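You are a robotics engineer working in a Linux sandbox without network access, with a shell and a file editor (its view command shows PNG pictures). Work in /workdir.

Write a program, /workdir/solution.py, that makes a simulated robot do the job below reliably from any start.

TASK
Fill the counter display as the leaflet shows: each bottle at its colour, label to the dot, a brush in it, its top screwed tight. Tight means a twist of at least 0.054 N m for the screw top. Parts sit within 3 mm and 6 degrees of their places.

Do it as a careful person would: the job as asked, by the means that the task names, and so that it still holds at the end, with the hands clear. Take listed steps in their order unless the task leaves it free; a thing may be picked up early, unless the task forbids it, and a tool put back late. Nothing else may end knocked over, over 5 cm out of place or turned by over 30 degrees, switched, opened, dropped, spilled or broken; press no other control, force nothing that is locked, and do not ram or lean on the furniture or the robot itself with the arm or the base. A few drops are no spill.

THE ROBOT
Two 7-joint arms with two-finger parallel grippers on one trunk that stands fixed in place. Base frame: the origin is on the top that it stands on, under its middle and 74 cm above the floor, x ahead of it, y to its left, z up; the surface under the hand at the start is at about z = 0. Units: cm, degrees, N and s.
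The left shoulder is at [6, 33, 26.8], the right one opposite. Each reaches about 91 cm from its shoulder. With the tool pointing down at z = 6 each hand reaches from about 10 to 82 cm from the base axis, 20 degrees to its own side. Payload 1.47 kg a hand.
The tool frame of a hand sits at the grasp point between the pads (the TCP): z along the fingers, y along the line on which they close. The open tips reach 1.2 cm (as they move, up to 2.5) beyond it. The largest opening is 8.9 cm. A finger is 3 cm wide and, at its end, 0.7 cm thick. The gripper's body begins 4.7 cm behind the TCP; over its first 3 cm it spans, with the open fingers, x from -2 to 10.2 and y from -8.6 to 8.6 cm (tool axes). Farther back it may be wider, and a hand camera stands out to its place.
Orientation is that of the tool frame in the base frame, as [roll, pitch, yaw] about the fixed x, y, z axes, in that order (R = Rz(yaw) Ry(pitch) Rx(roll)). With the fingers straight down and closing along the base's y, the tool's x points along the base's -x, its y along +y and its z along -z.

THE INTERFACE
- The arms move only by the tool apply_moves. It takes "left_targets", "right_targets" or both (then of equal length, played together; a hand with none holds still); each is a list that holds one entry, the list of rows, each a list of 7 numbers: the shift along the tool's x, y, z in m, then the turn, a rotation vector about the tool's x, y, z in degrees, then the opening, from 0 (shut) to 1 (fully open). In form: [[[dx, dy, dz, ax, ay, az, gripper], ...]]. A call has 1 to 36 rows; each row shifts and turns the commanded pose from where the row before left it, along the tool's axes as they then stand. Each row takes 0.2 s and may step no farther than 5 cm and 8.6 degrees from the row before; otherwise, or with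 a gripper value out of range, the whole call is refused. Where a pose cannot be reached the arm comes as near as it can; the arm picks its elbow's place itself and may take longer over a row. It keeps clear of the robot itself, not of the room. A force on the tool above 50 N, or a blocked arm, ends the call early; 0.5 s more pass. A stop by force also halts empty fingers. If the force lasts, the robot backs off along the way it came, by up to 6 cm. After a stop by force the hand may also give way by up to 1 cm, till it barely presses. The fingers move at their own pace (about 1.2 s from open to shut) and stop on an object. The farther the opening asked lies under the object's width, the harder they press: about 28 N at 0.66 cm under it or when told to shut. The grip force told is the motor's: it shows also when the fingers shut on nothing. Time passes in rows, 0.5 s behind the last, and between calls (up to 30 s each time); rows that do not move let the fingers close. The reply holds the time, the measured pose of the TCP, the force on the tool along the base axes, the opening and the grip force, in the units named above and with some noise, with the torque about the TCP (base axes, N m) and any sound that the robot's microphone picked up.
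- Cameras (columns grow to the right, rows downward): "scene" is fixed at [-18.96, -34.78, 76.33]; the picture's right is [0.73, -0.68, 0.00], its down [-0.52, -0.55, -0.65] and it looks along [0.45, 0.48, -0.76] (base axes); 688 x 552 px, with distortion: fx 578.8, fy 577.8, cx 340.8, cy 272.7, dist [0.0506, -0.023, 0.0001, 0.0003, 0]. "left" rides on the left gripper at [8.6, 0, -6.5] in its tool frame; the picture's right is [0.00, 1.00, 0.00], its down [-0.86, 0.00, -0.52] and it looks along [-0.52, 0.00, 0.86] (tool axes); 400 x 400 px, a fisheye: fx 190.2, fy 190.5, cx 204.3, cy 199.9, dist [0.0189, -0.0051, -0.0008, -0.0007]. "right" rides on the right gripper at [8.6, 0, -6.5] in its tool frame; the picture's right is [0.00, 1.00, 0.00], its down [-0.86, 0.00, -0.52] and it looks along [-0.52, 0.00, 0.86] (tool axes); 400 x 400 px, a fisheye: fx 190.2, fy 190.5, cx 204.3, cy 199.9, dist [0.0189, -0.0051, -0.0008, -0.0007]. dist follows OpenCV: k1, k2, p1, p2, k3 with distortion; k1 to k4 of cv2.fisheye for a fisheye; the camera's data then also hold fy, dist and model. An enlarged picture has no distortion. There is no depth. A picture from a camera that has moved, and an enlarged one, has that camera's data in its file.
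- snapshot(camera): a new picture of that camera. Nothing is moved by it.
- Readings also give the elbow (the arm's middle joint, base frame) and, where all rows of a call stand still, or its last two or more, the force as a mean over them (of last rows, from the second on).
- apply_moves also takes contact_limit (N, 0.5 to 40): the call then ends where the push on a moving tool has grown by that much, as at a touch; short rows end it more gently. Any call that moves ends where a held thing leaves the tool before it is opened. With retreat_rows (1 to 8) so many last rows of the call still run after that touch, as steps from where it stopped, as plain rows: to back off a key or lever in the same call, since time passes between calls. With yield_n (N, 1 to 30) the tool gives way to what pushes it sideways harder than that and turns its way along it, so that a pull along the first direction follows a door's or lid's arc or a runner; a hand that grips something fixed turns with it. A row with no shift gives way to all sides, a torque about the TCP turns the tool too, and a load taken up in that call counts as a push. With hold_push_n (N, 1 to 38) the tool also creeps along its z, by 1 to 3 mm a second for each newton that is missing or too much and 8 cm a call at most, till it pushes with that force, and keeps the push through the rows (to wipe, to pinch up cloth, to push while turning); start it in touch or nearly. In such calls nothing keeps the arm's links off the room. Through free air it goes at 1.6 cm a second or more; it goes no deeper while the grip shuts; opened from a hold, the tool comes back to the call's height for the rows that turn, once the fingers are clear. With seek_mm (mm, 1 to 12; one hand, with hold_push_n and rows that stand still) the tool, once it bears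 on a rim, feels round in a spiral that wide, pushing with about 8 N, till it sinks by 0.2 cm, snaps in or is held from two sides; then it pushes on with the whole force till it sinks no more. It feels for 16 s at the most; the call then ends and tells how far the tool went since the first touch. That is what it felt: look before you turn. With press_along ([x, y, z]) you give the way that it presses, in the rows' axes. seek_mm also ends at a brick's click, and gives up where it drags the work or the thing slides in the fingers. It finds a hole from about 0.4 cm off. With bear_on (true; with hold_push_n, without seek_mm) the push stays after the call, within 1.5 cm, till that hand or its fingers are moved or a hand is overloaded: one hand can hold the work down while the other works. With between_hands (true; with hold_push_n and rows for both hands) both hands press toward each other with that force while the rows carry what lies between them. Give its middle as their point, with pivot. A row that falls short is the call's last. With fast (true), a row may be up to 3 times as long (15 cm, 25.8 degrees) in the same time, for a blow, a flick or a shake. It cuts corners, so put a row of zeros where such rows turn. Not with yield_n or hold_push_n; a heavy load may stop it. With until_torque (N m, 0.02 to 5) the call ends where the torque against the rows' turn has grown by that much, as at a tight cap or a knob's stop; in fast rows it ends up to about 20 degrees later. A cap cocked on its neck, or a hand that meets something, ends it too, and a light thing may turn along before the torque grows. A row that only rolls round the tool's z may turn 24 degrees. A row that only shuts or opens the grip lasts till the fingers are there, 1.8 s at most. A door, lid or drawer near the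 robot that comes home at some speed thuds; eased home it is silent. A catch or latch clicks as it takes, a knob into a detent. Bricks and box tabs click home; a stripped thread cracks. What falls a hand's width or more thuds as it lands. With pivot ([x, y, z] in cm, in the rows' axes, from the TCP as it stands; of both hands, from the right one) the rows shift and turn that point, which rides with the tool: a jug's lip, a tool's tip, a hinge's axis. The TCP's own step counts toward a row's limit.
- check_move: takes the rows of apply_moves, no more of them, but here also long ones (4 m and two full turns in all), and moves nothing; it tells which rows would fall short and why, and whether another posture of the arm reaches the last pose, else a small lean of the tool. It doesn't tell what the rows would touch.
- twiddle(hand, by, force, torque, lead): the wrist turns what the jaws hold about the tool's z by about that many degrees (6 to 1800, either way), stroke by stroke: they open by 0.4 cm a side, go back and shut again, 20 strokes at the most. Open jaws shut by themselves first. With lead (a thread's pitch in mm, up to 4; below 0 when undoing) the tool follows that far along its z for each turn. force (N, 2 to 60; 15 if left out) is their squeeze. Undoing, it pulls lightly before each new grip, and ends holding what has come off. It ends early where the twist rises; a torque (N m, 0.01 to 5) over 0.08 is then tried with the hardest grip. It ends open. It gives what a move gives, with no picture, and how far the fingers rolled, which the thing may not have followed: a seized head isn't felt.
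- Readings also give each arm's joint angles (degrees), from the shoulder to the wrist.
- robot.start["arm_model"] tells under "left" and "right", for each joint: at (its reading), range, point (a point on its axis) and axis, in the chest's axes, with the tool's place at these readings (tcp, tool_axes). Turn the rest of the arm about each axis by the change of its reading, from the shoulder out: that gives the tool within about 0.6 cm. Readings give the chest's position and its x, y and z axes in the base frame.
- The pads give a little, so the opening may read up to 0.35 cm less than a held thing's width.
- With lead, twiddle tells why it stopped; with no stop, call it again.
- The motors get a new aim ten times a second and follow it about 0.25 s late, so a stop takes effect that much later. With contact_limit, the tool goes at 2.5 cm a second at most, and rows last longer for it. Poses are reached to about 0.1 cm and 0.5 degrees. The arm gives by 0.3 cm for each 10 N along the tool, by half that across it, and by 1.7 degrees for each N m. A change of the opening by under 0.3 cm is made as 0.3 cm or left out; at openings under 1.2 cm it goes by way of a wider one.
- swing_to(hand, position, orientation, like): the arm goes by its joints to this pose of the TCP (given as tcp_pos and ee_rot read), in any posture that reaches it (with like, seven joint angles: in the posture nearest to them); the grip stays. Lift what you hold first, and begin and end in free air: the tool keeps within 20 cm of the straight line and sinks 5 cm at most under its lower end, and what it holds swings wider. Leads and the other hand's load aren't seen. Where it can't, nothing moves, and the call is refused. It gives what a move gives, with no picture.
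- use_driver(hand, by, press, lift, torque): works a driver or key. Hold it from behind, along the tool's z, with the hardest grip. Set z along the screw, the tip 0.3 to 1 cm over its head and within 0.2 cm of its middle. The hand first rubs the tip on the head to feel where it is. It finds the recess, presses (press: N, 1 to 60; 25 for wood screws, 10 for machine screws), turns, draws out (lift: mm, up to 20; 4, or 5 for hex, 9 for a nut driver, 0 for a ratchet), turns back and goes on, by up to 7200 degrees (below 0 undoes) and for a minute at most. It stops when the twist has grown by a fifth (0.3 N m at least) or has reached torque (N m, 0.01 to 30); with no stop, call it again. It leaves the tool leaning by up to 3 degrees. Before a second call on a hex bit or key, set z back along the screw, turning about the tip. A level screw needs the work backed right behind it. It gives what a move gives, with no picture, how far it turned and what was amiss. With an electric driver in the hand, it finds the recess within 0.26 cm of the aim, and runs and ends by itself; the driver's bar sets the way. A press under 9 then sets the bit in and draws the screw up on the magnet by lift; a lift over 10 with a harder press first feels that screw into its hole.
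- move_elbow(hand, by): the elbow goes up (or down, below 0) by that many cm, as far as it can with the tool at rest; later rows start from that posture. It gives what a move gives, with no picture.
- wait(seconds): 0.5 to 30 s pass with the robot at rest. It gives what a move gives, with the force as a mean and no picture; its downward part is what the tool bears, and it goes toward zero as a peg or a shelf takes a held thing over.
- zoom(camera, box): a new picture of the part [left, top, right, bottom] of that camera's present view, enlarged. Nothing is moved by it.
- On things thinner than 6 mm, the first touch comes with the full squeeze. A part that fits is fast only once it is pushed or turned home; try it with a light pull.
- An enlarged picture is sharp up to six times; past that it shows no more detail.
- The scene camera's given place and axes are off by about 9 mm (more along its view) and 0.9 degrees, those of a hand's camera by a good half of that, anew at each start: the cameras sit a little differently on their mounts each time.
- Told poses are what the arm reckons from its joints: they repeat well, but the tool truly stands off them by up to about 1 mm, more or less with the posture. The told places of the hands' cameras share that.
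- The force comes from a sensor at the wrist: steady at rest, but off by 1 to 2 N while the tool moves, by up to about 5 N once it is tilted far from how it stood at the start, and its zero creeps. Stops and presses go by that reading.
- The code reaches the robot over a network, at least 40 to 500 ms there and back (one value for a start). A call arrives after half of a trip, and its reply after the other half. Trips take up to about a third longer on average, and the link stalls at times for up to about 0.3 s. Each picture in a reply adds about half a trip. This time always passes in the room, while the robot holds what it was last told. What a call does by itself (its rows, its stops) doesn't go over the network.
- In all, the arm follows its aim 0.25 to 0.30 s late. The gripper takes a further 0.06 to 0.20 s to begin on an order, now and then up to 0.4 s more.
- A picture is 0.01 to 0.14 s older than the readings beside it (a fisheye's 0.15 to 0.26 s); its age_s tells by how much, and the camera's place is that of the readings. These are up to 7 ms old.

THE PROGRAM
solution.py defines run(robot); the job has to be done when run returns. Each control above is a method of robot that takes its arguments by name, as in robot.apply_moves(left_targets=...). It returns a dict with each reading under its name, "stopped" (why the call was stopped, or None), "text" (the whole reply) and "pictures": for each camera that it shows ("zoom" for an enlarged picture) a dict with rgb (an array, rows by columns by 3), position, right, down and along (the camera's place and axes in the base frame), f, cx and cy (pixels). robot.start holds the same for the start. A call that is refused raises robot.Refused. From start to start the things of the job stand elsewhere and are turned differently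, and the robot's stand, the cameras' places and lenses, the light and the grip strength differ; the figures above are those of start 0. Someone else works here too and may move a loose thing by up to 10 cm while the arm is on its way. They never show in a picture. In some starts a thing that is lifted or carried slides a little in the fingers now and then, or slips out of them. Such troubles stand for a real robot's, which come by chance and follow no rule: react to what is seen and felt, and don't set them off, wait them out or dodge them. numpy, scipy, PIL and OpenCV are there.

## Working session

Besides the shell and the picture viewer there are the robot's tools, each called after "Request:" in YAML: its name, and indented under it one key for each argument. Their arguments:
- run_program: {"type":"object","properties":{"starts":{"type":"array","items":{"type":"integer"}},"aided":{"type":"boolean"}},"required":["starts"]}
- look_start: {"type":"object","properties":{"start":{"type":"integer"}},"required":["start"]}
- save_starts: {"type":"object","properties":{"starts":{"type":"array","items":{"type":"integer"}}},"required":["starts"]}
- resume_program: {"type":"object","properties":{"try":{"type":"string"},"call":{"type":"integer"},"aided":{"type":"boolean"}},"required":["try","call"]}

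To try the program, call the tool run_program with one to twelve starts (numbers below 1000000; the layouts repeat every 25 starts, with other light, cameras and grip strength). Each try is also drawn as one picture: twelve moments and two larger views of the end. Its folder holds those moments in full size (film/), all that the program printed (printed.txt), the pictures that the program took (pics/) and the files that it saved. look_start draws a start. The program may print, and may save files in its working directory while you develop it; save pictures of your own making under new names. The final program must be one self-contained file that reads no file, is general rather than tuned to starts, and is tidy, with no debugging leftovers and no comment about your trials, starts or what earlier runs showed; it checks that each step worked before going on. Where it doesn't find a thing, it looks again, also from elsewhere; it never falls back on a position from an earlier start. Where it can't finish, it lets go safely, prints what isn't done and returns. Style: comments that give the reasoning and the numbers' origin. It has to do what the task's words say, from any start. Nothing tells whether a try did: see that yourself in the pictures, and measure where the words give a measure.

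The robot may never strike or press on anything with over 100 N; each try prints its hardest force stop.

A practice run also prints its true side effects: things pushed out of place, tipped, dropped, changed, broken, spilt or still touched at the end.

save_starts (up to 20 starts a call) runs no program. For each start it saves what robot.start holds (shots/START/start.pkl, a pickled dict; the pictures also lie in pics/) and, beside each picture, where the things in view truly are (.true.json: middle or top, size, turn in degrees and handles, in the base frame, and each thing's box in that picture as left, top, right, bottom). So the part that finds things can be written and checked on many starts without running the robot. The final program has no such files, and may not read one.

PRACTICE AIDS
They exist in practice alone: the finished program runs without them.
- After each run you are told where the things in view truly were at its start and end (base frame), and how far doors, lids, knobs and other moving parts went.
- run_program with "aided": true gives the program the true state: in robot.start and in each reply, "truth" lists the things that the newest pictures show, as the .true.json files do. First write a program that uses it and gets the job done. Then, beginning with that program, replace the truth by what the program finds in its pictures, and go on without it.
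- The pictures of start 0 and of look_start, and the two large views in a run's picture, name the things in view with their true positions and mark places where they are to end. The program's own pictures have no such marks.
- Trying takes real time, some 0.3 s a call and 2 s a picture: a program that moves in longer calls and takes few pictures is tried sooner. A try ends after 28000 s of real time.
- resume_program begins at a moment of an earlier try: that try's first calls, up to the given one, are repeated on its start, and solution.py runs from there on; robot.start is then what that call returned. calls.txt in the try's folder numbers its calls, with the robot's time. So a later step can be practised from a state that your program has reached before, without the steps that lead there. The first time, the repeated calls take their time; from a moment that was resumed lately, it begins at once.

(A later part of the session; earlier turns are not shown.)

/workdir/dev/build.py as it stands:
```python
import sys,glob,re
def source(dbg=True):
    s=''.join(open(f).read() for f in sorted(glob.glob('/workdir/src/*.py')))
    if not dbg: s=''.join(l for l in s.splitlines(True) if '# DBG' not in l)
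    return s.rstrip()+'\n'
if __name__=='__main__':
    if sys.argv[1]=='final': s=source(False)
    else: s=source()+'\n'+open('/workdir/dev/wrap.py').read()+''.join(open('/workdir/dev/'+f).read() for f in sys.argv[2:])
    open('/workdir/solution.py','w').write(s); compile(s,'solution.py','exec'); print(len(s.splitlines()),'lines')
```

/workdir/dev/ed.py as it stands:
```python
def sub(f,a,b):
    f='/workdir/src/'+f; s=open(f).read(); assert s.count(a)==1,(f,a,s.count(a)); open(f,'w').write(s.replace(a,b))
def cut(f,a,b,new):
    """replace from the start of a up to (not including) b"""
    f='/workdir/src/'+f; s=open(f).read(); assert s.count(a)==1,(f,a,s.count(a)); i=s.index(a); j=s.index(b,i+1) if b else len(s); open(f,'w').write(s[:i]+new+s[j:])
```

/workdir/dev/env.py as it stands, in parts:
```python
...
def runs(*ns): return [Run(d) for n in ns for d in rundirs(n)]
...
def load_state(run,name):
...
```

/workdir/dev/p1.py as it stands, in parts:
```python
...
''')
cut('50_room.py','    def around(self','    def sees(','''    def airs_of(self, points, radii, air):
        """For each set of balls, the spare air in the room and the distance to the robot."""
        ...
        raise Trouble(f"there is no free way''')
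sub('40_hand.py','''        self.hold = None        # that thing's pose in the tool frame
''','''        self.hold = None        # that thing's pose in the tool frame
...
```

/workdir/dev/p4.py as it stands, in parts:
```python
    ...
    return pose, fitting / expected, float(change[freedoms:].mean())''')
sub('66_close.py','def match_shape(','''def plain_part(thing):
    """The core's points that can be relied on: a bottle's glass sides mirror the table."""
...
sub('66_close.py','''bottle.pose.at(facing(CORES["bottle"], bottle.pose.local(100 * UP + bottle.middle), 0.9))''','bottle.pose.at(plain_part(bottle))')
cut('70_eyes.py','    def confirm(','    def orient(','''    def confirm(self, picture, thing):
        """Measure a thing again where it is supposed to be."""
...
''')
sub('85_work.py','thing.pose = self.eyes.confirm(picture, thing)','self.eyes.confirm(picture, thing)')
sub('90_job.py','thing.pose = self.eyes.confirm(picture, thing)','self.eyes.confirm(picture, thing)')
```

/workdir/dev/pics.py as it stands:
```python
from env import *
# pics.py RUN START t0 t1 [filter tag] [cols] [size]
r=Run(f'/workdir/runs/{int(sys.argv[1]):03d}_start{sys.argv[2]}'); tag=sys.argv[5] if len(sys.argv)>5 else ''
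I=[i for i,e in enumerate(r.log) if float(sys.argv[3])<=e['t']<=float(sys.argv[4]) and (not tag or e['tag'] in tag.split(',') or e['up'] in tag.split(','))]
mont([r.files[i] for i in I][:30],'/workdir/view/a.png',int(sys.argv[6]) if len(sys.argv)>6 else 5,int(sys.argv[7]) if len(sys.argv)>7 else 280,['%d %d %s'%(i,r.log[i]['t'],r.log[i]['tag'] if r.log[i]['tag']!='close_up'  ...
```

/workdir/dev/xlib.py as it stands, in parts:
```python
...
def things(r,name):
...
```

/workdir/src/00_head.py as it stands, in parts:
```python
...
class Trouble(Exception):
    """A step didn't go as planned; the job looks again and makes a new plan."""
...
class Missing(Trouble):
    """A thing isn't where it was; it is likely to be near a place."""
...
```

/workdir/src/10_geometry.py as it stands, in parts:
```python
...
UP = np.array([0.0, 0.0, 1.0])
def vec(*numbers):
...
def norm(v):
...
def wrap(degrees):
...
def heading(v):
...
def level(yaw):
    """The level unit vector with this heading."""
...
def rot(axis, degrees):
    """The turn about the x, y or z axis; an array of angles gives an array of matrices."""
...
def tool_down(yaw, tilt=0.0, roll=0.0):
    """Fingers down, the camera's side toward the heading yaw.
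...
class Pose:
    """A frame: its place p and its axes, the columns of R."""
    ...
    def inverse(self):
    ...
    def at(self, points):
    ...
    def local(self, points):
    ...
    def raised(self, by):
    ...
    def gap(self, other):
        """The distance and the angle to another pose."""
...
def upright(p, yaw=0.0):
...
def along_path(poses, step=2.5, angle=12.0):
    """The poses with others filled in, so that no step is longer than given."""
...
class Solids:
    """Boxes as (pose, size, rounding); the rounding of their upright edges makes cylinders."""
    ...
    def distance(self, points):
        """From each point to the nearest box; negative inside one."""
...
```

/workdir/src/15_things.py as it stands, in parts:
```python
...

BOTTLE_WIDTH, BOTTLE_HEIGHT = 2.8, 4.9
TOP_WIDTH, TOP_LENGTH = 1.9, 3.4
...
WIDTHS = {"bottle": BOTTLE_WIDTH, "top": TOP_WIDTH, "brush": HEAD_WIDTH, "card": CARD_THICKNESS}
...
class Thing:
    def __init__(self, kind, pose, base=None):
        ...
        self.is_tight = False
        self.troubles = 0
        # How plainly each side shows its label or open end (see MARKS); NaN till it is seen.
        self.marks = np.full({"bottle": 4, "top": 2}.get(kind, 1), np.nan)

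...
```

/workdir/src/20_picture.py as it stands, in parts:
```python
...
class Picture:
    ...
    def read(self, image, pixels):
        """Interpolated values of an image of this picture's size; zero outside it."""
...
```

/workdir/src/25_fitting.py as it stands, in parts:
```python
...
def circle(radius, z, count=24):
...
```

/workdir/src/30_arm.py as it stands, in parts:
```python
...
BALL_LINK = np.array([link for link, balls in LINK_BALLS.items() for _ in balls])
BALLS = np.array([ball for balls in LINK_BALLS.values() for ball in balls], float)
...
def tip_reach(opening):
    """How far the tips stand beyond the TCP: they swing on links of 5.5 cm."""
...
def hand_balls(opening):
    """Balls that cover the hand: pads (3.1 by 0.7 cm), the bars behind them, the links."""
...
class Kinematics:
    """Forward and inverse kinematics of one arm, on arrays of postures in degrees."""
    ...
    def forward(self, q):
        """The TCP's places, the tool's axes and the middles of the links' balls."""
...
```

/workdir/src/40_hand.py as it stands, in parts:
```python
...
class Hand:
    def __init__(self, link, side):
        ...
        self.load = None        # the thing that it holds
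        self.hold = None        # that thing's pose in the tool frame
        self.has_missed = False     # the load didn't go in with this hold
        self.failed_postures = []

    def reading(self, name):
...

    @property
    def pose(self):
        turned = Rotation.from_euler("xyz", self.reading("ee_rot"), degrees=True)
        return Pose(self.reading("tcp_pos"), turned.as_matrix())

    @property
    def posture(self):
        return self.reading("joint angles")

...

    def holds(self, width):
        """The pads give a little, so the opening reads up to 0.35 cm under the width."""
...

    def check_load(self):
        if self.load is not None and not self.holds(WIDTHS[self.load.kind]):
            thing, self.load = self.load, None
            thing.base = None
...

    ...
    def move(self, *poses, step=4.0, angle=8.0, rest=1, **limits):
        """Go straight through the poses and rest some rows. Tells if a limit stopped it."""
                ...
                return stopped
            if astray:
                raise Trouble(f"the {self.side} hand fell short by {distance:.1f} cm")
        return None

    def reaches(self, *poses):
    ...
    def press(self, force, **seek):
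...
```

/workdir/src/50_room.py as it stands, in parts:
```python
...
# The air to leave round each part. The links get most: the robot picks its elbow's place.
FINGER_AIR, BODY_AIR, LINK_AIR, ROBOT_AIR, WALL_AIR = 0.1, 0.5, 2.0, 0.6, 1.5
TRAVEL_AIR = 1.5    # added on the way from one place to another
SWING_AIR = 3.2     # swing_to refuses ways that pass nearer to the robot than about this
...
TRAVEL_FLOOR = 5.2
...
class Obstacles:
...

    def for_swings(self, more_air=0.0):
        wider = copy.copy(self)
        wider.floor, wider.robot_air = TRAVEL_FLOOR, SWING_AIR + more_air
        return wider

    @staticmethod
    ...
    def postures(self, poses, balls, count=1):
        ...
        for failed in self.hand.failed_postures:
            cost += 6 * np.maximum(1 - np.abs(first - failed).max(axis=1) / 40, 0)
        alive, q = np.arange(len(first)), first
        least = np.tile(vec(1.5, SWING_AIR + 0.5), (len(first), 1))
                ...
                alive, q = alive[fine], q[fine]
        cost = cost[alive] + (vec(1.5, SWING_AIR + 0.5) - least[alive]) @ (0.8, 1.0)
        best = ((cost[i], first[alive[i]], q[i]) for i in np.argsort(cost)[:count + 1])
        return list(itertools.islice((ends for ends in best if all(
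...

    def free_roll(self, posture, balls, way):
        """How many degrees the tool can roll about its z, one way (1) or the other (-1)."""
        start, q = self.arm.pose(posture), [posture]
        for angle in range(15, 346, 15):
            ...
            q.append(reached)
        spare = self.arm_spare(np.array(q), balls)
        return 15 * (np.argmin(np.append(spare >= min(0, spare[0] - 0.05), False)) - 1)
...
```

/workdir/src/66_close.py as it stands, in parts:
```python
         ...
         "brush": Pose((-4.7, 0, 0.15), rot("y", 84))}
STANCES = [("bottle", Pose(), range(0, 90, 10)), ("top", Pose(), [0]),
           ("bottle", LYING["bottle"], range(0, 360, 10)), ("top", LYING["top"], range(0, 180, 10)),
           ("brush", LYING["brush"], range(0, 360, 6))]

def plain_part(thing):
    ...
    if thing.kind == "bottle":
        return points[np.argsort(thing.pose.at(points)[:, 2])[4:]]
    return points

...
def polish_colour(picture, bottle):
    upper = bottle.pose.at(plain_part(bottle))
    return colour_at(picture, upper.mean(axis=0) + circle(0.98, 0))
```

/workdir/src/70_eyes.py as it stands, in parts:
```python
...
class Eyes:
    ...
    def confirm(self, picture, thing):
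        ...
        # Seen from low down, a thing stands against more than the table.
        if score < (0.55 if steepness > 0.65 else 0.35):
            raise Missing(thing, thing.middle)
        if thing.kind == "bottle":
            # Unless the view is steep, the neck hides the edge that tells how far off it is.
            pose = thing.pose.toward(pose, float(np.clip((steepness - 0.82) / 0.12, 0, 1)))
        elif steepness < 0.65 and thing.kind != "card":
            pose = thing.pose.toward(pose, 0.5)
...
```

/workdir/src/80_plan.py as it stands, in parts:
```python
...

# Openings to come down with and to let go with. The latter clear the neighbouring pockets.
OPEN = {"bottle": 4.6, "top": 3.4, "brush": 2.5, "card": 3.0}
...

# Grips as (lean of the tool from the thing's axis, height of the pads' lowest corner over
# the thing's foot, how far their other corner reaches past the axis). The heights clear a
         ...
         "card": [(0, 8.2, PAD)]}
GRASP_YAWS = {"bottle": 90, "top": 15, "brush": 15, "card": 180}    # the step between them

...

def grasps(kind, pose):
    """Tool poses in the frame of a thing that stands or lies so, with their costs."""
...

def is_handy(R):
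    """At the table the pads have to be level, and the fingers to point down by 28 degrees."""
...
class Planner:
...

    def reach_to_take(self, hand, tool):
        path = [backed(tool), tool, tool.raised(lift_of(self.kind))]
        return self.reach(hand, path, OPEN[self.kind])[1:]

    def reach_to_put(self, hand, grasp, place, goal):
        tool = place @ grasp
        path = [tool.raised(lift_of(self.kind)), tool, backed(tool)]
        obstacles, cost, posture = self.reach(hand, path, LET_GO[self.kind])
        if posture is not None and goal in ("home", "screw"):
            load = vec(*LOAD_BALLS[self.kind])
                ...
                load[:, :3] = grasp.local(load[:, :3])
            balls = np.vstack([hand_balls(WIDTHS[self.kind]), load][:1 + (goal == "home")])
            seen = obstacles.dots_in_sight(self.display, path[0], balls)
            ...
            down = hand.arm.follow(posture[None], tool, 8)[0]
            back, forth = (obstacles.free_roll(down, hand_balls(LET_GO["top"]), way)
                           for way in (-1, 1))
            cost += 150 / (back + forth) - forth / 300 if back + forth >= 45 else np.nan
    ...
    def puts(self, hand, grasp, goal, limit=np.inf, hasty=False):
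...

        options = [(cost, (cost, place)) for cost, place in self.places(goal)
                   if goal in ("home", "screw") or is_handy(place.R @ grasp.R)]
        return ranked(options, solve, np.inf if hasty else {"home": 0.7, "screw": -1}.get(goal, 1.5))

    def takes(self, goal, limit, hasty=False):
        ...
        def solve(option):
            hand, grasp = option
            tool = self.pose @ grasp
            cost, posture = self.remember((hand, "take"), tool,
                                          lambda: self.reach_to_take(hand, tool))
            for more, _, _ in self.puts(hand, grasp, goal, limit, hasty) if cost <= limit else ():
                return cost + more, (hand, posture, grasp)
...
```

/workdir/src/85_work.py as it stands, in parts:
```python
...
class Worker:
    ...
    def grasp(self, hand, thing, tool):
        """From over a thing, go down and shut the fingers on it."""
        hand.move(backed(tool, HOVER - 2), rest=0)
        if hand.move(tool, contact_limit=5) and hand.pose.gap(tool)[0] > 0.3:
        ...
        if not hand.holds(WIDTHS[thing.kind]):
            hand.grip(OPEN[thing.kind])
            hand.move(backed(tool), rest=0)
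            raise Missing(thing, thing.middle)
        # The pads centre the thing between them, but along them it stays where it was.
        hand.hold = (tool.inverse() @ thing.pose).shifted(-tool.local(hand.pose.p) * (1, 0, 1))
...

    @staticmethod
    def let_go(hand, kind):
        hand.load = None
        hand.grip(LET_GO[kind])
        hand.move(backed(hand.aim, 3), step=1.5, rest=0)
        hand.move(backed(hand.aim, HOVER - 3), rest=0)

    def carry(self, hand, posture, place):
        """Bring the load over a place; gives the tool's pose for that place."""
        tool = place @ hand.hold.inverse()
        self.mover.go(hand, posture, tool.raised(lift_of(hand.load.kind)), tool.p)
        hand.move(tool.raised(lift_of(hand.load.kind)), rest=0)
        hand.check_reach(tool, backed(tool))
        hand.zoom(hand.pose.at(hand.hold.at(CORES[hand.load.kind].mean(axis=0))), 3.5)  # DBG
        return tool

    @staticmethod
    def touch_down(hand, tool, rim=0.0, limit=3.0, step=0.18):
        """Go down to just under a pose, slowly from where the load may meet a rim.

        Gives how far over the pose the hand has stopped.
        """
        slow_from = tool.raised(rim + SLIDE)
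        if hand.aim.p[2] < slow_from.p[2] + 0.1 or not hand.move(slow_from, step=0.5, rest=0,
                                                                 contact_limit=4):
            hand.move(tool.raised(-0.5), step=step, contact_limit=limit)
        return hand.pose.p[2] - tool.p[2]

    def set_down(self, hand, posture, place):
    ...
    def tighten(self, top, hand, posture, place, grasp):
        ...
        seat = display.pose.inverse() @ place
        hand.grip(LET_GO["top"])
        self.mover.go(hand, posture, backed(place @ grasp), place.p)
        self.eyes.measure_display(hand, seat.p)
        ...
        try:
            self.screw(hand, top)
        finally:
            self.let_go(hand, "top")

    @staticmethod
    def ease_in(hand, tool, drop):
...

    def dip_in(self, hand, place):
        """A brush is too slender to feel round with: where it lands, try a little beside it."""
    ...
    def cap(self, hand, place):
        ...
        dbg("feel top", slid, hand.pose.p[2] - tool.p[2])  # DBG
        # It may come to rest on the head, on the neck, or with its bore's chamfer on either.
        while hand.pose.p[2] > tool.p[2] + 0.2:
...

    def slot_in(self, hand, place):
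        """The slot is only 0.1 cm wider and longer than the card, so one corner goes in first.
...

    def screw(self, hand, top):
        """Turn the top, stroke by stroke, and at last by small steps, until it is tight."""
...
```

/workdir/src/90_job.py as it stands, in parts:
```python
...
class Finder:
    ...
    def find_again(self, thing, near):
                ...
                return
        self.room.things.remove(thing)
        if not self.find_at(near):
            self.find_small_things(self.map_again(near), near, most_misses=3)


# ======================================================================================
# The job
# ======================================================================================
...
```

```bash
cd /workdir/dev; cat > v4.py <<'E'
from env import *
import re
def detail(job,hand):
    o=job.mover.obstacles(hand); q=hand.posture[None]; balls=hand_balls(hand.opening)
    tcp,R,links=hand.arm.forward(q); pts=tcp[0]+balls[:,:3]@R[0].T
    A=np.vstack([pts,links[0]]); r=np.r_[balls[:,3],BALLS[:,3]]; names=['h%d'%i for i in range(len(balls))]+['L%d'%l for l in BALL_LINK]
    mv=np.r_[np.ones(len(balls),bool),BALL_LINK>=3]
    f=o.fixtures.distance(A)-r+.4; f[~mv]=99
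    d=norm(A[:,None]-o.other[0])-r[:,None]-o.other[1]; d[~mv]=99; i,j=np.unravel_index(d.argmin(),d.shape)
    s=norm(pts[:,None]-links[0][BALL_LINK<=4])-balls[:,3:]-BALLS[BALL_LINK<=4,3]; a,b=np.unravel_index(s.argmin(),s.shape)
    return 'fix %.1f %s | other %.1f %s-%s | self %.1f h%d-L%d | all %.1f'%(f.min(),names[f.argmin()],d.min(),names[i],('L%d'%BALL_LINK[j] if j<len(BALLS) else 'hand'),s.min(),a,BALL_LINK[b],o.arm_airs(q,balls)[1][0])
for d in sorted(glob.glob('/workdir/runs/02[2-9]_*')):
    L=open(d+'/trace.txt').read().split('\n')
    for l0,l in zip(L,L[1:]):
        m=re.match(r'(\d+) TROUBLE the (\w+) hand fell short',l)
        if m and 'out of reach' in l0:
            for t in (int(m[1]),int(m[1])-1):
                if glob.glob(f'{d}/state_trouble_{t}.pkl'):
                    job=load_state(d,'trouble_%d.'%t if 0 else 'trouble_%d'%t); h=[h for h in job.room.hands if h.side==m[2]][0]
                    print(d[-3:],t,h.pose.p,detail(job,h),l0.split('would meet')[1][:16]); break
E
python3 v4.py; python3 -c "
from env import *
print(len(hand_balls(3))); [print(i,b) for i,b in enumerate(hand_balls(3.4)) if i>=28 or 9<=i<14]"
```

```text
rt3 1004 [ 23.62 -33.95   9.12] fix 2.2 h35 | other 1.6 h35-L1 | self 25.2 h34-L4 | all 1.6  the other arm; 
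rt9 535 [ 6.77 46.01 11.18] fix 2.8 h27 | other 41.3 L4-L2 | self 1.9 h33-L1 | all 1.9  the robot's bod
rt9 661 [ 6.78 46.01 11.18] fix 2.8 h27 | other 41.2 L4-L2 | self 1.8 h33-L1 | all 1.8  the robot's bod
rt9 670 [ 6.78 46.02 11.18] fix 2.9 h27 | other 41.2 L4-L2 | self 1.8 h33-L1 | all 1.8  the robot's bod
rt9 679 [ 6.77 46.   11.15] fix 2.8 h27 | other 41.4 L4-L2 | self 1.8 h33-L1 | all 1.8  the robot's bod
rt2 1076 [ 22.83 -33.98  15.5 ] fix 6.8 h35 | other 51.7 L6-L4 | self 1.8 h35-L1 | all 1.8  the robot's bod
rt2 1860 [ 23.72 -34.21   5.31] fix 2.6 h35 | other 55.5 h35-L1 | self 2.0 h35-L1 | all 0.8  the robot's bod
rt3 922 [ 22.5  -29.57   9.68] fix 2.8 h35 | other 1.7 h35-L1 | self 26.1 h34-L4 | all 1.7  the other arm; 
103 1158 [ 23.7  -33.98   9.87] fix 2.6 h35 | other 1.8 h35-L1 | self 25.0 h34-L4 | all 1.8  the other arm; 
105 1343 [18.46 30.28  9.65] fix 2.9 h27 | other 2.2 h27-L1 | self 26.6 h34-L4 | all 2.2  the robot's bod
105 1513 [-2.41 41.65  9.65] fix 2.7 h13 | other 52.9 L4-L2 | self 2.2 h36-L2 | all 2.2  the robot's bod
105 1788 [18.52 30.18  9.65] fix 3.0 h27 | other 2.3 h27-L1 | self 26.6 h34-L4 | all 2.3  the robot's bod
105 1811 [-2.42 41.69  9.64] fix 2.7 h13 | other 52.2 L4-hand | self 2.3 h36-L2 | all 2.3  the robot's bod
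105 1817 [-2.47 41.73  9.62] fix 2.7 h13 | other 52.1 L4-hand | self 2.4 h36-L2 | all 2.4  the robot's bod
108 1168 [17.53 37.34  9.65] fix 3.7 h37 | other 2.4 h37-L1 | self 24.3 h34-L4 | all 2.4  the other arm; 
109 1562 [ 2.83 21.25  9.67] fix 2.9 h27 | other 1.7 h35-L1 | self 26.9 h34-L4 | all 1.7  the robot's bod
38
9 [0.   2.4  0.83 0.8 ]
10 [ 0.    2.4  -0.57  0.8 ]
11 [ 0.    2.9  -2.17  1.5 ]
12 [ 0.    4.7  -3.47  1.  ]
13 [ 0.    6.05 -4.79  1.  ]
28 [ 0.  -3.  -6.6  2.5]
29 [ 0.   0.  -6.6  2.5]
30 [ 0.   3.  -6.6  2.5]
31 [  0.   -2.2 -10.    3.2]
32 [  0.    2.2 -10.    3.2]
33 [  0.   -1.  -14.5   3.9]
34 [  0.    1.  -14.5   3.9]
35 [ 9.3  0.  -8.1  2.3]
36 [  5.5   0.  -11.3   1.2]
37 [ -4.5   0.  -10.    2.3]
```

```bash
cd /workdir/dev; cat > v5.py <<'E'
from env import *
from collections import defaultdict
M=defaultdict(list); FX=[Solids([b]) for b in FIXTURES]
for r in runs(22,24,25,26,27,28):
    arms={s:Kinematics(r.start,s) for s in('left','right')}
    for e in r.log:
        a=arms[e['side']]; o=arms['left' if e['side']=='right' else 'right']
        tcp,R,links=a.forward(e['q'][None]); balls=hand_balls(e['w']); pts=tcp[0]+balls[:,:3]@R[0].T; links=links[0]
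        ol=o.forward(e['oq'][None])[2][0]
        G={'fing':(pts[:28],balls[:28,3]),'body':(pts[28:35],balls[28:35,3]),'cam':(pts[35:37],balls[35:37,3]),'box':(pts[37:],balls[37:,3])}
        for l in (3,4,5,6): G['L%d'%l]=(links[BALL_LINK==l],BALLS[BALL_LINK==l,3])
        for g,(P,rad) in G.items():
            for nm,idx in (('post',[0,1,2]),('pole',[3,4]),('col',[6,9]),('flange',[5,8,7,10])):
                M[g,nm].append(min((FX[i].distance(P)-rad).min() for i in idx))
            for l in (1,2,3,4):
                S=BALL_LINK==l
                M[g,'oL%d'%l].append((norm(P[:,None]-ol[S])-rad[:,None]-BALLS[S,3]).min())
                if g[0]!='L' or (g=='L6' and l<=3) or (g=='L5' and l<=1): M[g,'L%d'%l].append((norm(P[:,None]-links[S])-rad[:,None]-BALLS[S,3]).min())
for k,v in M.items():
    v=np.unique(np.round(v,1))
    if v[0]<3: print(k,v[:6])
E
python3 v5.py
```

```text
('fing', 'post') [1.3 2.  2.8 3.2 3.3 3.4]
('fing', 'col') [2.3 2.4 2.5 2.6 2.7 3.1]
('fing', 'oL1') [1.5 1.6 1.9 2.7 3.  3.1]
('fing', 'L1') [2.7 2.8 3.  3.1 3.3 3.5]
('body', 'post') [2.1 3.2 4.7 4.8 4.9 5.5]
('body', 'col') [2.4 2.5 2.6 2.8 2.9 3. ]
('body', 'oL1') [2.6 2.7 2.8 3.  3.2 3.7]
('body', 'L1') [1.8 2.  3.6 3.7 3.8 3.9]
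('body', 'L2') [1.8 2.2 2.5 2.8 3.3 3.4]
('cam', 'pole') [2.5 3.3 3.7 4.  4.1 4.2]
('cam', 'col') [2.8 3.  3.3 3.4 3.7 3.8]
('cam', 'oL1') [1.5 1.7 2.1 2.2 2.4 2.6]
('cam', 'L1') [2.7 2.8 3.1 3.2 3.5 3.6]
('cam', 'oL2') [2.3 2.4 2.5 3.8 4.3 4.4]
('box', 'post') [2.  3.1 6.3 7.2 7.3 7.4]
('box', 'oL1') [2.9 3.  3.2 3.3 4.  4.1]
('L3', 'pole') [2.8 3.2 3.6 3.7 3.9 4.1]
('L4', 'pole') [1.7 1.8 3.2 3.5 3.6 3.8]
('L5', 'pole') [1.8 3.3 3.4 3.9 4.1 4.3]
('L6', 'L1') [0.6 1.8 1.9 2.1 2.4 2.5]
```

```bash
cd /workdir/dev; python3 pics.py 28 110 570 712 examine,take 5 270; grep -h "left the tool" ../runs/*/trace.txt | cut -c1-60; cat ../src/25_fitting.py | sed -n 1,112p | grep -n "^def \|\"\"\"" | head -30
```

```text
1008   TEXT swing_to ['stopped (right hand): the held thing 
1476   TEXT apply_moves ['stopped in row 5 (left hand): the 
789   TEXT apply_moves ['stopped in row 1 (right hand): the 
1312   TEXT apply_moves ['stopped in row 3 (right hand): the
575   TEXT apply_moves ['stopped in row 3 (left hand): the h
5:def circle(radius, z, count=24):
10:def patch(middle, half, pitch, z):
11:    """A level square of points about a middle."""
16:def correlate(values, weights):
21:def contrast(inside, outside):
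22:    """Weights that give the mean of one region less the mean of another."""
26:def within(local, middle, half):
30:def best_place(points, scores, yaws, near=None, reach=None):
31:    """The best score and its pose, from scores(yaw) on a patch of points."""
42:def outline(picture, points, count=64):
43:    """Points spread along the outline of a convex shape, and its normals in the picture."""
55:def slide_on_table(pose, change, about):
56:    """Shift a pose along x and y and, with a third number, turn it about the vertical."""
61:def fit_outline(views, points, pose, freedoms=3, reaches=(0.4, 0.25, 0.15, 0.1), far_only=False):
62:    """Move a convex shape until its outline lies where each view's image falls off.
68:    """
```

View /workdir/view/a.png

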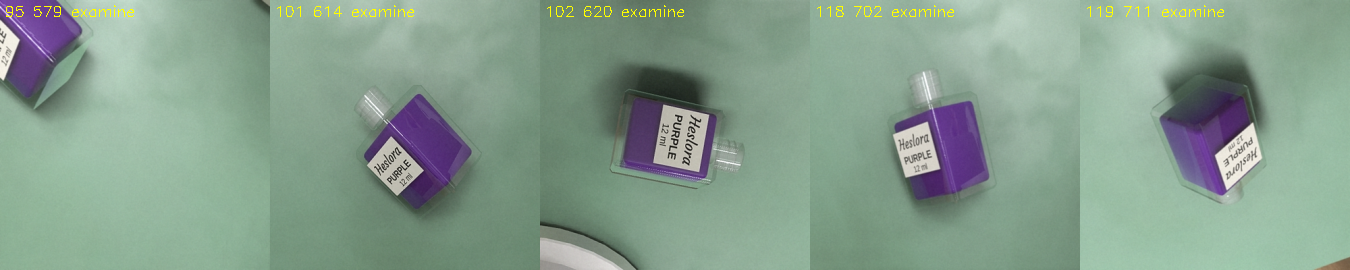

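```bash
cd /workdir/dev; cp -r ../src ../src_bak3; grep -n "WIDTHS\|OPEN\[\|LET_GO\[" ../src/*.py | cut -c8-130; cat > /tmp/e.py <<'E'
import sys; sys.path.insert(0,'/workdir/dev')
from ed import *
f='15_things.py'
sub(f,'BOTTLE_WIDTH, BOTTLE_HEIGHT = 2.8, 4.9','BOTTLE_WIDTH, BOTTLE_DIAGONAL, BOTTLE_HEIGHT = 2.8, 3.55, 4.9')
f='80_plan.py'
cut(f,'# Openings to come down with','# Grips as (lean','''# How much wider than a thing the fingers open to come down, and to let go. The latter
# clears the neighbouring pockets.
OPEN = {"bottle": 1.8, "top": 1.5, "brush": 1.3, "card": 2.8}
LET_GO = {"bottle": 0.8, "top": 1.0, "brush": 1.0, "card": 1.3}

''')
sub(f,'GRASP_YAWS = {"bottle": 90,','GRASP_YAWS = {"bottle": 45,')
cut(f,'def grasps(kind, pose):','def is_handy','''def width_in(kind, grasp):
    """How wide a thing is along the closing line of a grasp."""
    line = np.abs(grasp.R[:, 1])
    if kind == "top" and line[2] > 0.9:
        return TOP_LENGTH
    return BOTTLE_DIAGONAL if kind == "bottle" and line[:2].min() > 0.5 else WIDTHS[kind]


def grasps(kind, pose):
    """Tool poses in the frame of a thing that stands or lies so, with their costs."""
    for (lean, low, past), yaw, sign in itertools.product(
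            GRIPS[kind], range(0, 360, GRASP_YAWS[kind]), (1, -1)):
        R = tool_down(yaw, sign * lean)
        width = width_in(kind, Pose(R=R))
        corner = sign * level(yaw) * (past - 2 * PAD * np.cos(np.radians(lean))) + UP * low
        grasp = Pose(corner + sign * PAD * R[:, 0] - tip_reach(width) * R[:, 2], R)
        if pose.is_inverted:
            grasp = END_FOR_END @ grasp
        if (lean or sign > 0) and is_handy(pose.R @ grasp.R):
            if not pose.is_upright:
                yield 2 * (1 + (pose @ grasp).R[2, 2]), grasp
            elif width == WIDTHS[kind]:
                yield lean / 25, grasp
    if kind == "top" and abs(pose.R[2, 2]) < 0.1:
        yield from end_grasps(pose)


def end_grasps(pose):
    """A lying top by its two ends, for where the broad side of the hand has no room."""
    middle = pose.at((0, 0, TOP_LENGTH / 2))
    for turned, tilt in itertools.product((90, -90), (0, 25, -25, 45, -45)):
        R = tool_down(heading(pose.R[:, 2]) + turned, tilt)
        # The pads' lowest corner reaches past the axis by as much as in the other grips.
        inside = 0.78 / (abs(R[2, 0]) - R[2, 2])
        tcp = (middle + (inside - tip_reach(TOP_LENGTH)) * R[:, 2]
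               + np.sign(tilt) * (PAD - inside) * R[:, 0])
        yield 0.5 + abs(tilt) / 60, pose.inverse() @ Pose(tcp, R)


''')
sub(f,'''    def reach_to_take(self, hand, tool):
        path = [backed(tool), tool, tool.raised(lift_of(self.kind))]
        return self.reach(hand, path, OPEN[self.kind])[1:]
''','''    def reach_to_take(self, hand, grasp):
        tool = self.pose @ grasp
        path = [backed(tool), tool, tool.raised(lift_of(self.kind))]
        return self.reach(hand, path, width_in(self.kind, grasp) + OPEN[self.kind])[1:]
''')
sub(f,'''        tool = place @ grasp
        path = [tool.raised(lift_of(self.kind)), tool, backed(tool)]
        obstacles, cost, posture = self.reach(hand, path, LET_GO[self.kind])
''','''        tool, width = place @ grasp, width_in(self.kind, grasp)
        path = [tool.raised(lift_of(self.kind)), tool, backed(tool)]
        obstacles, cost, posture = self.reach(hand, path, width + LET_GO[self.kind])
''')
sub(f,'np.vstack([hand_balls(WIDTHS[self.kind]), load]','np.vstack([hand_balls(width), load]')
sub(f,'obstacles.free_roll(down, hand_balls(LET_GO["top"]), way)\n                           for way in (-1, 1))','obstacles.free_roll(down, way) for way in (-1, 1))')
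sub(f,'''        options = [(cost, (cost, place)) for cost, place in self.places(goal)
                   if goal in ("home", "screw") or is_handy(place.R @ grasp.R)]
''','''        is_plain = width_in(self.kind, grasp) == WIDTHS[self.kind]
        options = [(cost, (cost, place)) for cost, place in self.places(goal)
                   if (is_plain if goal in ("home", "screw") else is_handy(place.R @ grasp.R))]
''')
sub(f,'''            tool = self.pose @ grasp
            cost, posture = self.remember((hand, "take"), tool,
                                          lambda: self.reach_to_take(hand, tool))
''','''            cost, posture = self.remember((hand, "take"), self.pose @ grasp,
                                          lambda: self.reach_to_take(hand, grasp))
''')
f='50_room.py'
sub(f,'''FINGER_AIR, BODY_AIR, LINK_AIR, ROBOT_AIR, WALL_AIR = 0.1, 0.5, 2.0, 0.6, 1.5
''','''FINGER_AIR, BODY_AIR, LINK_AIR, WALL_AIR = 0.1, 0.5, 2.0, 1.5
ROBOT_AIR, SURE_AIR = 1.4, 2.6  # between these, the robot stops short of its own parts
''')
sub(f,'''    def for_swings(self, more_air=0.0):
        wider = copy.copy(self)
        wider.floor, wider.robot_air = TRAVEL_FLOOR, SWING_AIR + more_air
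        return wider
''','''    def widened(self, robot_air, floor=0.0):
        wider = copy.copy(self)
        wider.floor, wider.robot_air = floor, robot_air
        return wider

    def for_swings(self, more_air=0.0):
        return self.widened(SWING_AIR + more_air, TRAVEL_FLOOR)
''')
sub(f,'''            cost += 6 * np.maximum(1 - np.abs(first - failed).max(axis=1) / 40, 0)
''','''            distance, turned = self.arm.pose(failed).gap(poses[0])
            cost += (5 * np.maximum(1 - np.abs(first - failed).max(axis=1) / 40, 0)
                     + (distance < HOVER + 1 and turned < 10))
''')
sub(f,'''        cost = cost[alive] + (vec(1.5, SWING_AIR + 0.5) - least[alive]) @ (0.8, 1.0)
''','''        cost = (cost[alive] + (vec(1.5, SWING_AIR + 0.5) - least[alive]) @ (0.8, 1.0)
                + 3 * np.maximum(SURE_AIR - least[alive, 1], 0))
''')
sub(f,'''    def free_roll(self, posture, balls, way):
        """How many degrees the tool can roll about its z, one way (1) or the other (-1)."""
''','''    def free_roll(self, posture, way):
        """How many degrees the tool can roll about a top, one way (1) or the other (-1)."""
''')
sub(f,'spare = self.arm_spare(np.array(q), balls)','spare = self.widened(SURE_AIR).arm_spare(np.array(q), hand_balls(TOP_WIDTH + LET_GO["top"]))')
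f='40_hand.py'
sub(f,'''        self.hold = None        # that thing's pose in the tool frame
''','''        self.hold = None        # that thing's pose in the tool frame
        self.width = 0.0        # and its width between the pads
''')
cut(f,'    def holds(self','            thing, self.load = self.load, None','''    @property
    def is_empty(self):
        """The fingers are told to shut 0.8 cm under the width; the pads give by half that."""
        return self.opening < self.asked + min(0.35, 0.4 * self.width)

    def check_load(self):
        if self.load is not None and self.is_empty:
''')
sub(f,'''            if astray:
                raise Trouble(f"the {self.side} hand fell''','''            if astray:
                self.failed_postures.append(self.posture)
                raise Trouble(f"the {self.side} hand fell''')
f='85_work.py'
cut(f,'        hand.move(backed(tool, HOVER - 2), rest=0)','        # The pads centre the thing','''        hand.width = width_in(thing.kind, thing.pose.inverse() @ tool)
        hand.move(backed(tool, HOVER - 2), rest=0)
        if hand.move(tool, contact_limit=5) and hand.pose.gap(tool)[0] > 0.3:
            hand.move(backed(tool), rest=0)
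            raise Missing(thing, thing.middle)
        # A bottle that is held over its edges may turn onto its faces.
        hand.grip((WIDTHS["bottle"] if thing.kind == "bottle" else hand.width) - 0.8)
        dbg("gripped", thing.kind, hand.side, hand.opening, tool.local(hand.pose.p))  # DBG
        if hand.is_empty or hand.opening > hand.width + 0.3:
            hand.grip(hand.width + OPEN[thing.kind])
            hand.move(backed(tool), rest=0)
            raise Missing(thing, thing.middle)
''')
sub(f,'''        hand.grip(OPEN[thing.kind])
        self.mover.go(hand, posture, backed(thing.pose''','''        hand.grip(width_in(thing.kind, grasp) + OPEN[thing.kind])
        self.mover.go(hand, posture, backed(thing.pose''')
sub(f,'''        hand.grip(LET_GO[kind])
''','''        hand.grip(hand.width + LET_GO[kind])
        hand.aim = hand.pose
''')
sub(f,'''        hand.grip(LET_GO["top"])
        self.mover.go''','''        hand.grip(TOP_WIDTH + LET_GO["top"])
        self.mover.go''')
sub(f,'''        try:
            self.screw(hand, top)
        finally:
            self.let_go(hand, "top")
''','''        wrist = Wrist(hand, self.mover.obstacles(hand, skip=[top]))
        try:
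            top.is_tight = wrist.screw()
        finally:
            hand.grip(TOP_WIDTH + LET_GO["top"])
            wrist.roll(-wrist.angle, angle=23.5)    # the way up is known to be free from there
            self.let_go(hand, "top")
        if not top.is_tight:
            raise Trouble("a top doesn't get tight")
''')
cut(f,'    @staticmethod\n    def ease_in','    def dip_in(self','''    @staticmethod
    def ease_in(hand, deep_enough):
        """Get a load off the rim on which it rests; tells if the tool has sunk to a height.

        A push alone may do that, and a spiral after it would only drag the display.
        """
        for _ in range(4):
            before = hand.pose.p[2]
            hand.press(8)
            dbg("  pressed", hand.pose.p[2] - deep_enough, hand.reading("wrist_force"))  # DBG
            if before - hand.pose.p[2] < 0.15 or hand.reading("wrist_force")[2] > 5.5:
                break
        if hand.pose.p[2] > deep_enough:
            hand.press(5, seek_mm=5)
            dbg("  sought", hand.pose.p[2] - deep_enough, hand.reading("wrist_force"))  # DBG
        height = hand.pose.p[2]
        hand.press(3)
        return height <= deep_enough

    def sink_in(self, hand, place):
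        """A bottle that lands on its pocket's rim has to sink by the pocket's depth."""
        tool = place @ hand.hold.inverse()
        height = self.touch_down(hand, tool, RIMS["bottle"])
        dbg("feel bottle", height)  # DBG
        if height > 0.6 and not self.ease_in(hand, hand.pose.p[2] - 0.55):
            raise Trouble("the bottle doesn't go into its pocket")

''')
cut(f,'        # It may come to rest on the head, on the neck','    def slot_in(','''        # Once it is past the head, that guides it onto the neck.
        if not self.ease_in(hand, tool.p[2] + 0.9):
            raise Trouble("the top doesn't go over the brush's head")

''')
cut(f,'    def screw(self, hand, top):',None,'''
class Wrist:
    """Rolls a hand about a top that it holds from above."""

    def __init__(self, hand, obstacles):
        self.hand, self.obstacles = hand, obstacles
        self.angle = 0.0    # how far it has rolled, all strokes summed

    def twist(self):
        return -float(self.hand.reading("ft_torque") @ self.hand.pose.R[:, 2])

    def stroke(self, by):
        return [self.hand.aim @ upright((0, 0, 0), angle)
                for angle in np.linspace(0, by, 2 + int(abs(by) // 120))[1:]]

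    def room(self, way):
        room = self.obstacles.free_roll(self.hand.posture, way)
        while room > 0 and not self.hand.reaches(*self.stroke(way * room)):
            room -= 15 * (1 + room // 90)
        return max(room, 0)

    def roll(self, by, **how):
        start = self.hand.pose
        try:
            return self.hand.move(*self.stroke(by), **how)
        finally:
            self.angle += by + wrap((start.inverse() @ self.hand.pose).yaw - by)

    def screw(self):
        """Turn the top stroke by stroke, and at last by small steps. Tells if it got tight."""
        self.roll(0, rest=4)
        slack, end, turned = self.twist(), self.room(1), 0.0
        twists = None   # those read after each small step, once a stroke has met resistance
        while turned < 1000 and len(twists or []) < 12:
            if end - self.angle < 10:
                self.hand.grip(TOP_WIDTH + LET_GO["top"])
                end, room = self.angle, self.room(-1)
                if room < 30:
                    return False
                self.roll(-room, angle=23.5, rest=4)
                slack = self.twist()
                self.hand.grip(TOP_WIDTH - 0.8)
            before = self.angle
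            if twists is None:
                # A light push follows the thread. The arm runs on for a quarter of a second
                # after a stop, so it turns slowly.
                if self.roll(min(end - self.angle, 165), angle=5.0, rest=0, until_torque=0.05,
                             hold_push_n=3):
                    twists = [0.0]
            else:
                self.roll(4.0, rest=3)
                twists.append(self.twist() - slack)
                if np.mean(twists[-2:]) > TIGHT:
                    dbg("screw tight", turned, np.array(twists))  # DBG
                    # The twist has turned the bottle to the end of its play in the pocket.
                    self.roll(-4.0)
                    return True
                if len(twists) > 5 and max(twists[-3:]) < SNUG:
                    dbg("screw false alarm", turned, np.array(twists))  # DBG
                    twists = None
            turned += max(self.angle - before, 2.0)
        dbg("screw fails", turned, np.array(twists or []))  # DBG
        return False


''')
f='66_close.py'
sub(f,'''STANCES = [("bottle", Pose(), range(0, 90, 10)), ("top", Pose(), [0]),
           ("bottle", LYING["bottle"], range(0, 360, 10)), ("top", LYING["top"], range(0, 180, 10)),
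           ("brush", LYING["brush"], range(0, 360, 6))]''','''ON_EDGE = Pose((-1.83, 0, BOTTLE_DIAGONAL / 2), rot("y", 90) @ rot("z", 45))
STANCES = [("bottle", Pose(), range(0, 90, 10)), ("bottle", LYING["bottle"], range(0, 360, 10)),
           ("bottle", ON_EDGE, range(0, 360, 10)), ("brush", LYING["brush"], range(0, 360, 6)),
           ("top", Pose(), [0]), ("top", LYING["top"], range(0, 180, 10))]''')
sub(f,'''        return points[np.argsort(thing.pose.at(points)[:, 2])[4:]]
''','''        heights = thing.pose.at(points)[:, 2]
        return points[heights > heights.mean() - 0.3]
''')
sub(f,'''    upper = bottle.pose.at(plain_part(bottle))
''','''    if not bottle.pose.is_upright:  # near its foot, where no label covers the polish
        return colour_at(picture, bottle.pose.at((0, 0, 0.75)) + circle(0.25, 1.2))
    upper = bottle.pose.at(plain_part(bottle))
''')
f='70_eyes.py'
sub(f,'''        if score < (0.55 if steepness > 0.65 else 0.35):
            raise Missing(thing, thing.middle)
''','''        if score < (0.55 if steepness > 0.65 else 0.35):
            if thing.has_stayed:
                thing.has_stayed = False
                return
            raise Missing(thing, thing.middle)
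''')
sub('15_things.py','''        self.troubles = 0
''','''        self.troubles = 0
        self.has_stayed = False     # it seemed to be gone, but a better view found it in place
''')
f='90_job.py'
sub(f,'''        self.room.things.remove(thing)
        if not self.find_at(near):
            self.find_small_things(self.map_again(near), near, most_misses=3)
''','''        self.room.things.remove(thing)
        if not self.find_at(near):
            self.find_small_things(self.map_again(near), near, most_misses=3)
        again = self.room.things[-1]
        if again.kind == thing.kind and norm(again.middle - thing.middle) < 0.5:
            again.has_stayed, again.troubles = True, thing.troubles
''')
E
python3 /tmp/e.py; tail -5 ../src/85_work.py; cat > v6.py <<'E'
from env import *
import env
LOG=[]
def dbg(*a):
    if a[0]=='plan': LOG.append(a[1:])
env.dbg=dbg
for s,t in ((101,1065),(104,1590),(105,1811),(108,1212),(109,1472),(111,1305)):
    d='/workdir/runs/028_start%d'%s
    fs=sorted(glob.glob(d+'/state_trouble_*'),key=lambda f:abs(int(f.split('_')[-1][:-4])-t))
    job=load_state(d,fs[0].split('state_')[1][:-4]); room=job.room
    for h in room.hands: h.failed_postures=[]
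    for th in room.all('top'):
        if th.home is not None: continue
        t0=time.time(); pl=Planner(room,job.mover,th,seat_of('top',5)); plan=pl.best_take()
        print(s,th.middle.round()[:2],int(heading(th.pose.R[:,2])),round(th.pose.R[2,2]),plan and (LOG[-1],plan[0].side[0],width_in('top',plan[2]),int(np.degrees(np.arccos(-(th.pose@plan[2]).R[2,2]*.99999)))),'%.0fs'%(time.time()-t0),flush=True)
E
python3 v6.py
```

```text
15_things.py:20:WIDTHS = {"bottle": BOTTLE_WIDTH, "top": TOP_WIDTH, "brush": HEAD_WIDTH, "card": CARD_THICKNESS}
40_hand.py:55:        if self.load is not None and not self.holds(WIDTHS[self.load.kind]):
80_plan.py:32:        grasp = Pose(corner + sign * PAD * R[:, 0] - tip_reach(WIDTHS[kind]) * R[:, 2], R)
80_plan.py:138:        return self.reach(hand, path, OPEN[self.kind])[1:]
80_plan.py:143:        obstacles, cost, posture = self.reach(hand, path, LET_GO[self.kind])
80_plan.py:148:            balls = np.vstack([hand_balls(WIDTHS[self.kind]), load][:1 + (goal == "home")])
80_plan.py:154:            back, forth = (obstacles.free_roll(down, hand_balls(LET_GO["top"]), way)
85_work.py:37:        hand.grip(max(WIDTHS[thing.kind] - 0.8, 0))
85_work.py:39:        if not hand.holds(WIDTHS[thing.kind]):
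85_work.py:40:            hand.grip(OPEN[thing.kind])
85_work.py:48:        hand.grip(OPEN[thing.kind])
85_work.py:69:        hand.grip(LET_GO[kind])
85_work.py:124:        hand.grip(LET_GO["top"])
85_work.py:260:        balls = hand_balls(LET_GO["top"])
85_work.py:279:                hand.grip(LET_GO["top"])
            turned += max(self.angle - before, 2.0)
        dbg("screw fails", turned, np.array(twists or []))  # DBG
        return False


101 [39. 12.] 2 0 (('shift', 2.3), 'l', 1.9, 0) 3s
101 [12. 17.] 133 0 (('shift', 2.3), 'r', 1.9, 0) 2s
101 [34. 18.] 0 1 (('home', 2.3), 'l', 1.9, 0) 2s
101 [6. 6.] -40 0 None 0s
104 [41. 26.] -6 0 (('shift', 2.3), 'l', 3.4, 0) 3s
105 [17. 31.] -134 0 (('shift', inf), 'l', 1.9, 0) 2s
105 [-2. 41.] -171 0 (('shift', inf), 'l', 3.4, 45) 3s
108 [17. 37.] 165 0 (('shift', 3.8), 'l', 3.4, 45) 1s
108 [42. 33.] -64 0 (('shift', 2.3), 'r', 3.4, 25) 11s
109 [ 2. 22.] 22 0 (('shift', inf), 'r', 1.9, 0) 3s
111 [15. 35.] 102 0 (('shift', inf), 'l', 3.4, 45) 5s
111 [44. 18.] -101 0 (('shift', 2.3), 'r', 3.4, 25) 1s
```

```bash
cd /workdir/dev; cat > /tmp/e.py <<'E'
import sys; sys.path.insert(0,'/workdir/dev')
from ed import *
f='80_plan.py'
cut(f,'''        if pose.is_inverted:
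            grasp = END''','def end_grasps','''        # A top that doesn't stand upright may be taken from its open end as well.
        for each in (grasp, END_FOR_END @ grasp)[:1 + (kind == "top")]:
            if (lean or sign > 0) and is_handy(pose.R @ each.R):
                if not pose.is_upright:
                    yield 2 * (1 + (pose @ each).R[2, 2]), each
                elif width == WIDTHS[kind]:
                    yield lean / 25, each
    if kind == "top" and abs(pose.R[2, 2]) < 0.1:
        yield from end_grasps(pose)


''')
sub(f,'is_plain = width_in(self.kind, grasp) == WIDTHS[self.kind]','is_plain = width_in(self.kind, grasp) == WIDTHS[self.kind] and grasp.R[2, 2] < 0.1')
E
python3 /tmp/e.py; cat > v7.py <<'E'
from env import *
for s,t,xy in ((101,1065,(6,6)),(105,1811,(17,31)),(105,1811,(-2,41)),(108,1212,(17,37)),(109,1472,(2,22)),(111,1305,(15,35))):
    d='/workdir/runs/028_start%d'%s
    fs=sorted(glob.glob(d+'/state_trouble_*'),key=lambda f:abs(int(f.split('_')[-1][:-4])-t))
    job=load_state(d,fs[0].split('state_')[1][:-4]); room=job.room
    for h in room.hands: h.failed_postures=[]
    th=min(room.all('top'),key=lambda t:norm(t.middle[:2]-xy)); pl=Planner(room,job.mover,th,seat_of('top',5)); out=[]; bad=[]
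    for c,g in grasps('top',th.pose):
        for h in room.hands:
            cost,q=pl.reach_to_take(h,g); tool=th.pose@g; o=job.mover.obstacles(h,tool.p,[th]); b=hand_balls(width_in('top',g)+1.5)
            path=along_path([backed(tool),tool,tool.raised(7)],3,20); rm,rb,_=o.hand_airs(np.array([p.p for p in path]),np.array([p.R for p in path]),b)
            r0,b0,_=o.hand_airs(tool.p[None],tool.R[None],b)
            info='%s w%.1f lean%d h%d air %.1f/%.1f (at grasp %.1f/%.1f)'%(h.side[0],width_in('top',g),np.degrees(np.arccos(-tool.R[2,2]*.9999)),heading(-tool.R[:,2]),rm.min(),rb.min(),r0[0],b0[0])
            (out if q is not None else bad).append((cost if q is not None else -min(rb.min(),3)-min(rm.min(),0)*3,info))
    print(s,th.middle[:2],int(heading(th.pose.R[:,2])))
    for c,i in sorted(out)[:2]: print('   ok %.1f'%c,i)
    for c,i in sorted(bad)[:2]: print('   no',i)
E
python3 v7.py
```

```text
101 [6.41 6.38] -40
   no l w3.4 lean45 h49 air 0.3/0.8 (at grasp 0.3/2.8)
   no r w3.4 lean45 h49 air 0.3/0.8 (at grasp 0.3/2.8)
105 [17.27 30.91] -134
   ok 2.2 l w1.9 lean32 h45 air 0.3/3.2 (at grasp 0.3/3.2)
   ok 2.3 l w1.9 lean32 h45 air 0.3/3.2 (at grasp 0.3/3.2)
   no r w1.9 lean32 h45 air 0.3/3.2 (at grasp 0.3/3.2)
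   no r w1.9 lean32 h45 air 0.3/3.2 (at grasp 0.3/3.2)
105 [-1.86 40.61] -171
   ok 5.4 l w3.4 lean45 h98 air 0.3/2.3 (at grasp 0.3/2.3)
   ok 7.6 l w3.4 lean25 h98 air 0.3/1.6 (at grasp 0.3/1.6)
   no r w3.4 lean45 h98 air 0.3/2.3 (at grasp 0.3/2.3)
   no r w3.4 lean25 h98 air 0.3/1.6 (at grasp 0.3/1.6)
108 [16.73 37.34] 165
   ok 1.3 l w1.9 lean32 h-14 air 0.3/3.6 (at grasp 0.3/3.6)
   ok 2.4 l w1.9 lean32 h-14 air 0.3/3.2 (at grasp 0.3/3.2)
   no r w1.9 lean52 h-14 air 0.2/3.8 (at grasp 0.2/3.8)
   no r w3.4 lean45 h75 air 0.3/2.6 (at grasp 0.3/2.6)
109 [ 2.44 21.83] 22
   ok 2.0 l w1.9 lean32 h-157 air 0.3/3.5 (at grasp 0.3/3.5)
   ok 2.3 l w1.9 lean32 h-157 air 0.3/3.5 (at grasp 0.3/3.5)
   no r w1.9 lean0 h-157 air 0.1/1.1 (at grasp 0.1/2.6)
   no r w1.9 lean0 h-66 air 0.1/1.1 (at grasp 0.1/2.6)
111 [15.01 35.02] 102
   ok 7.8 l w3.4 lean45 h12 air 0.3/2.4 (at grasp 0.3/2.4)
   no r w3.4 lean45 h12 air 0.3/2.1 (at grasp 0.3/2.1)
   no l w3.4 lean25 h12 air 0.3/1.7 (at grasp 0.3/1.7)
```

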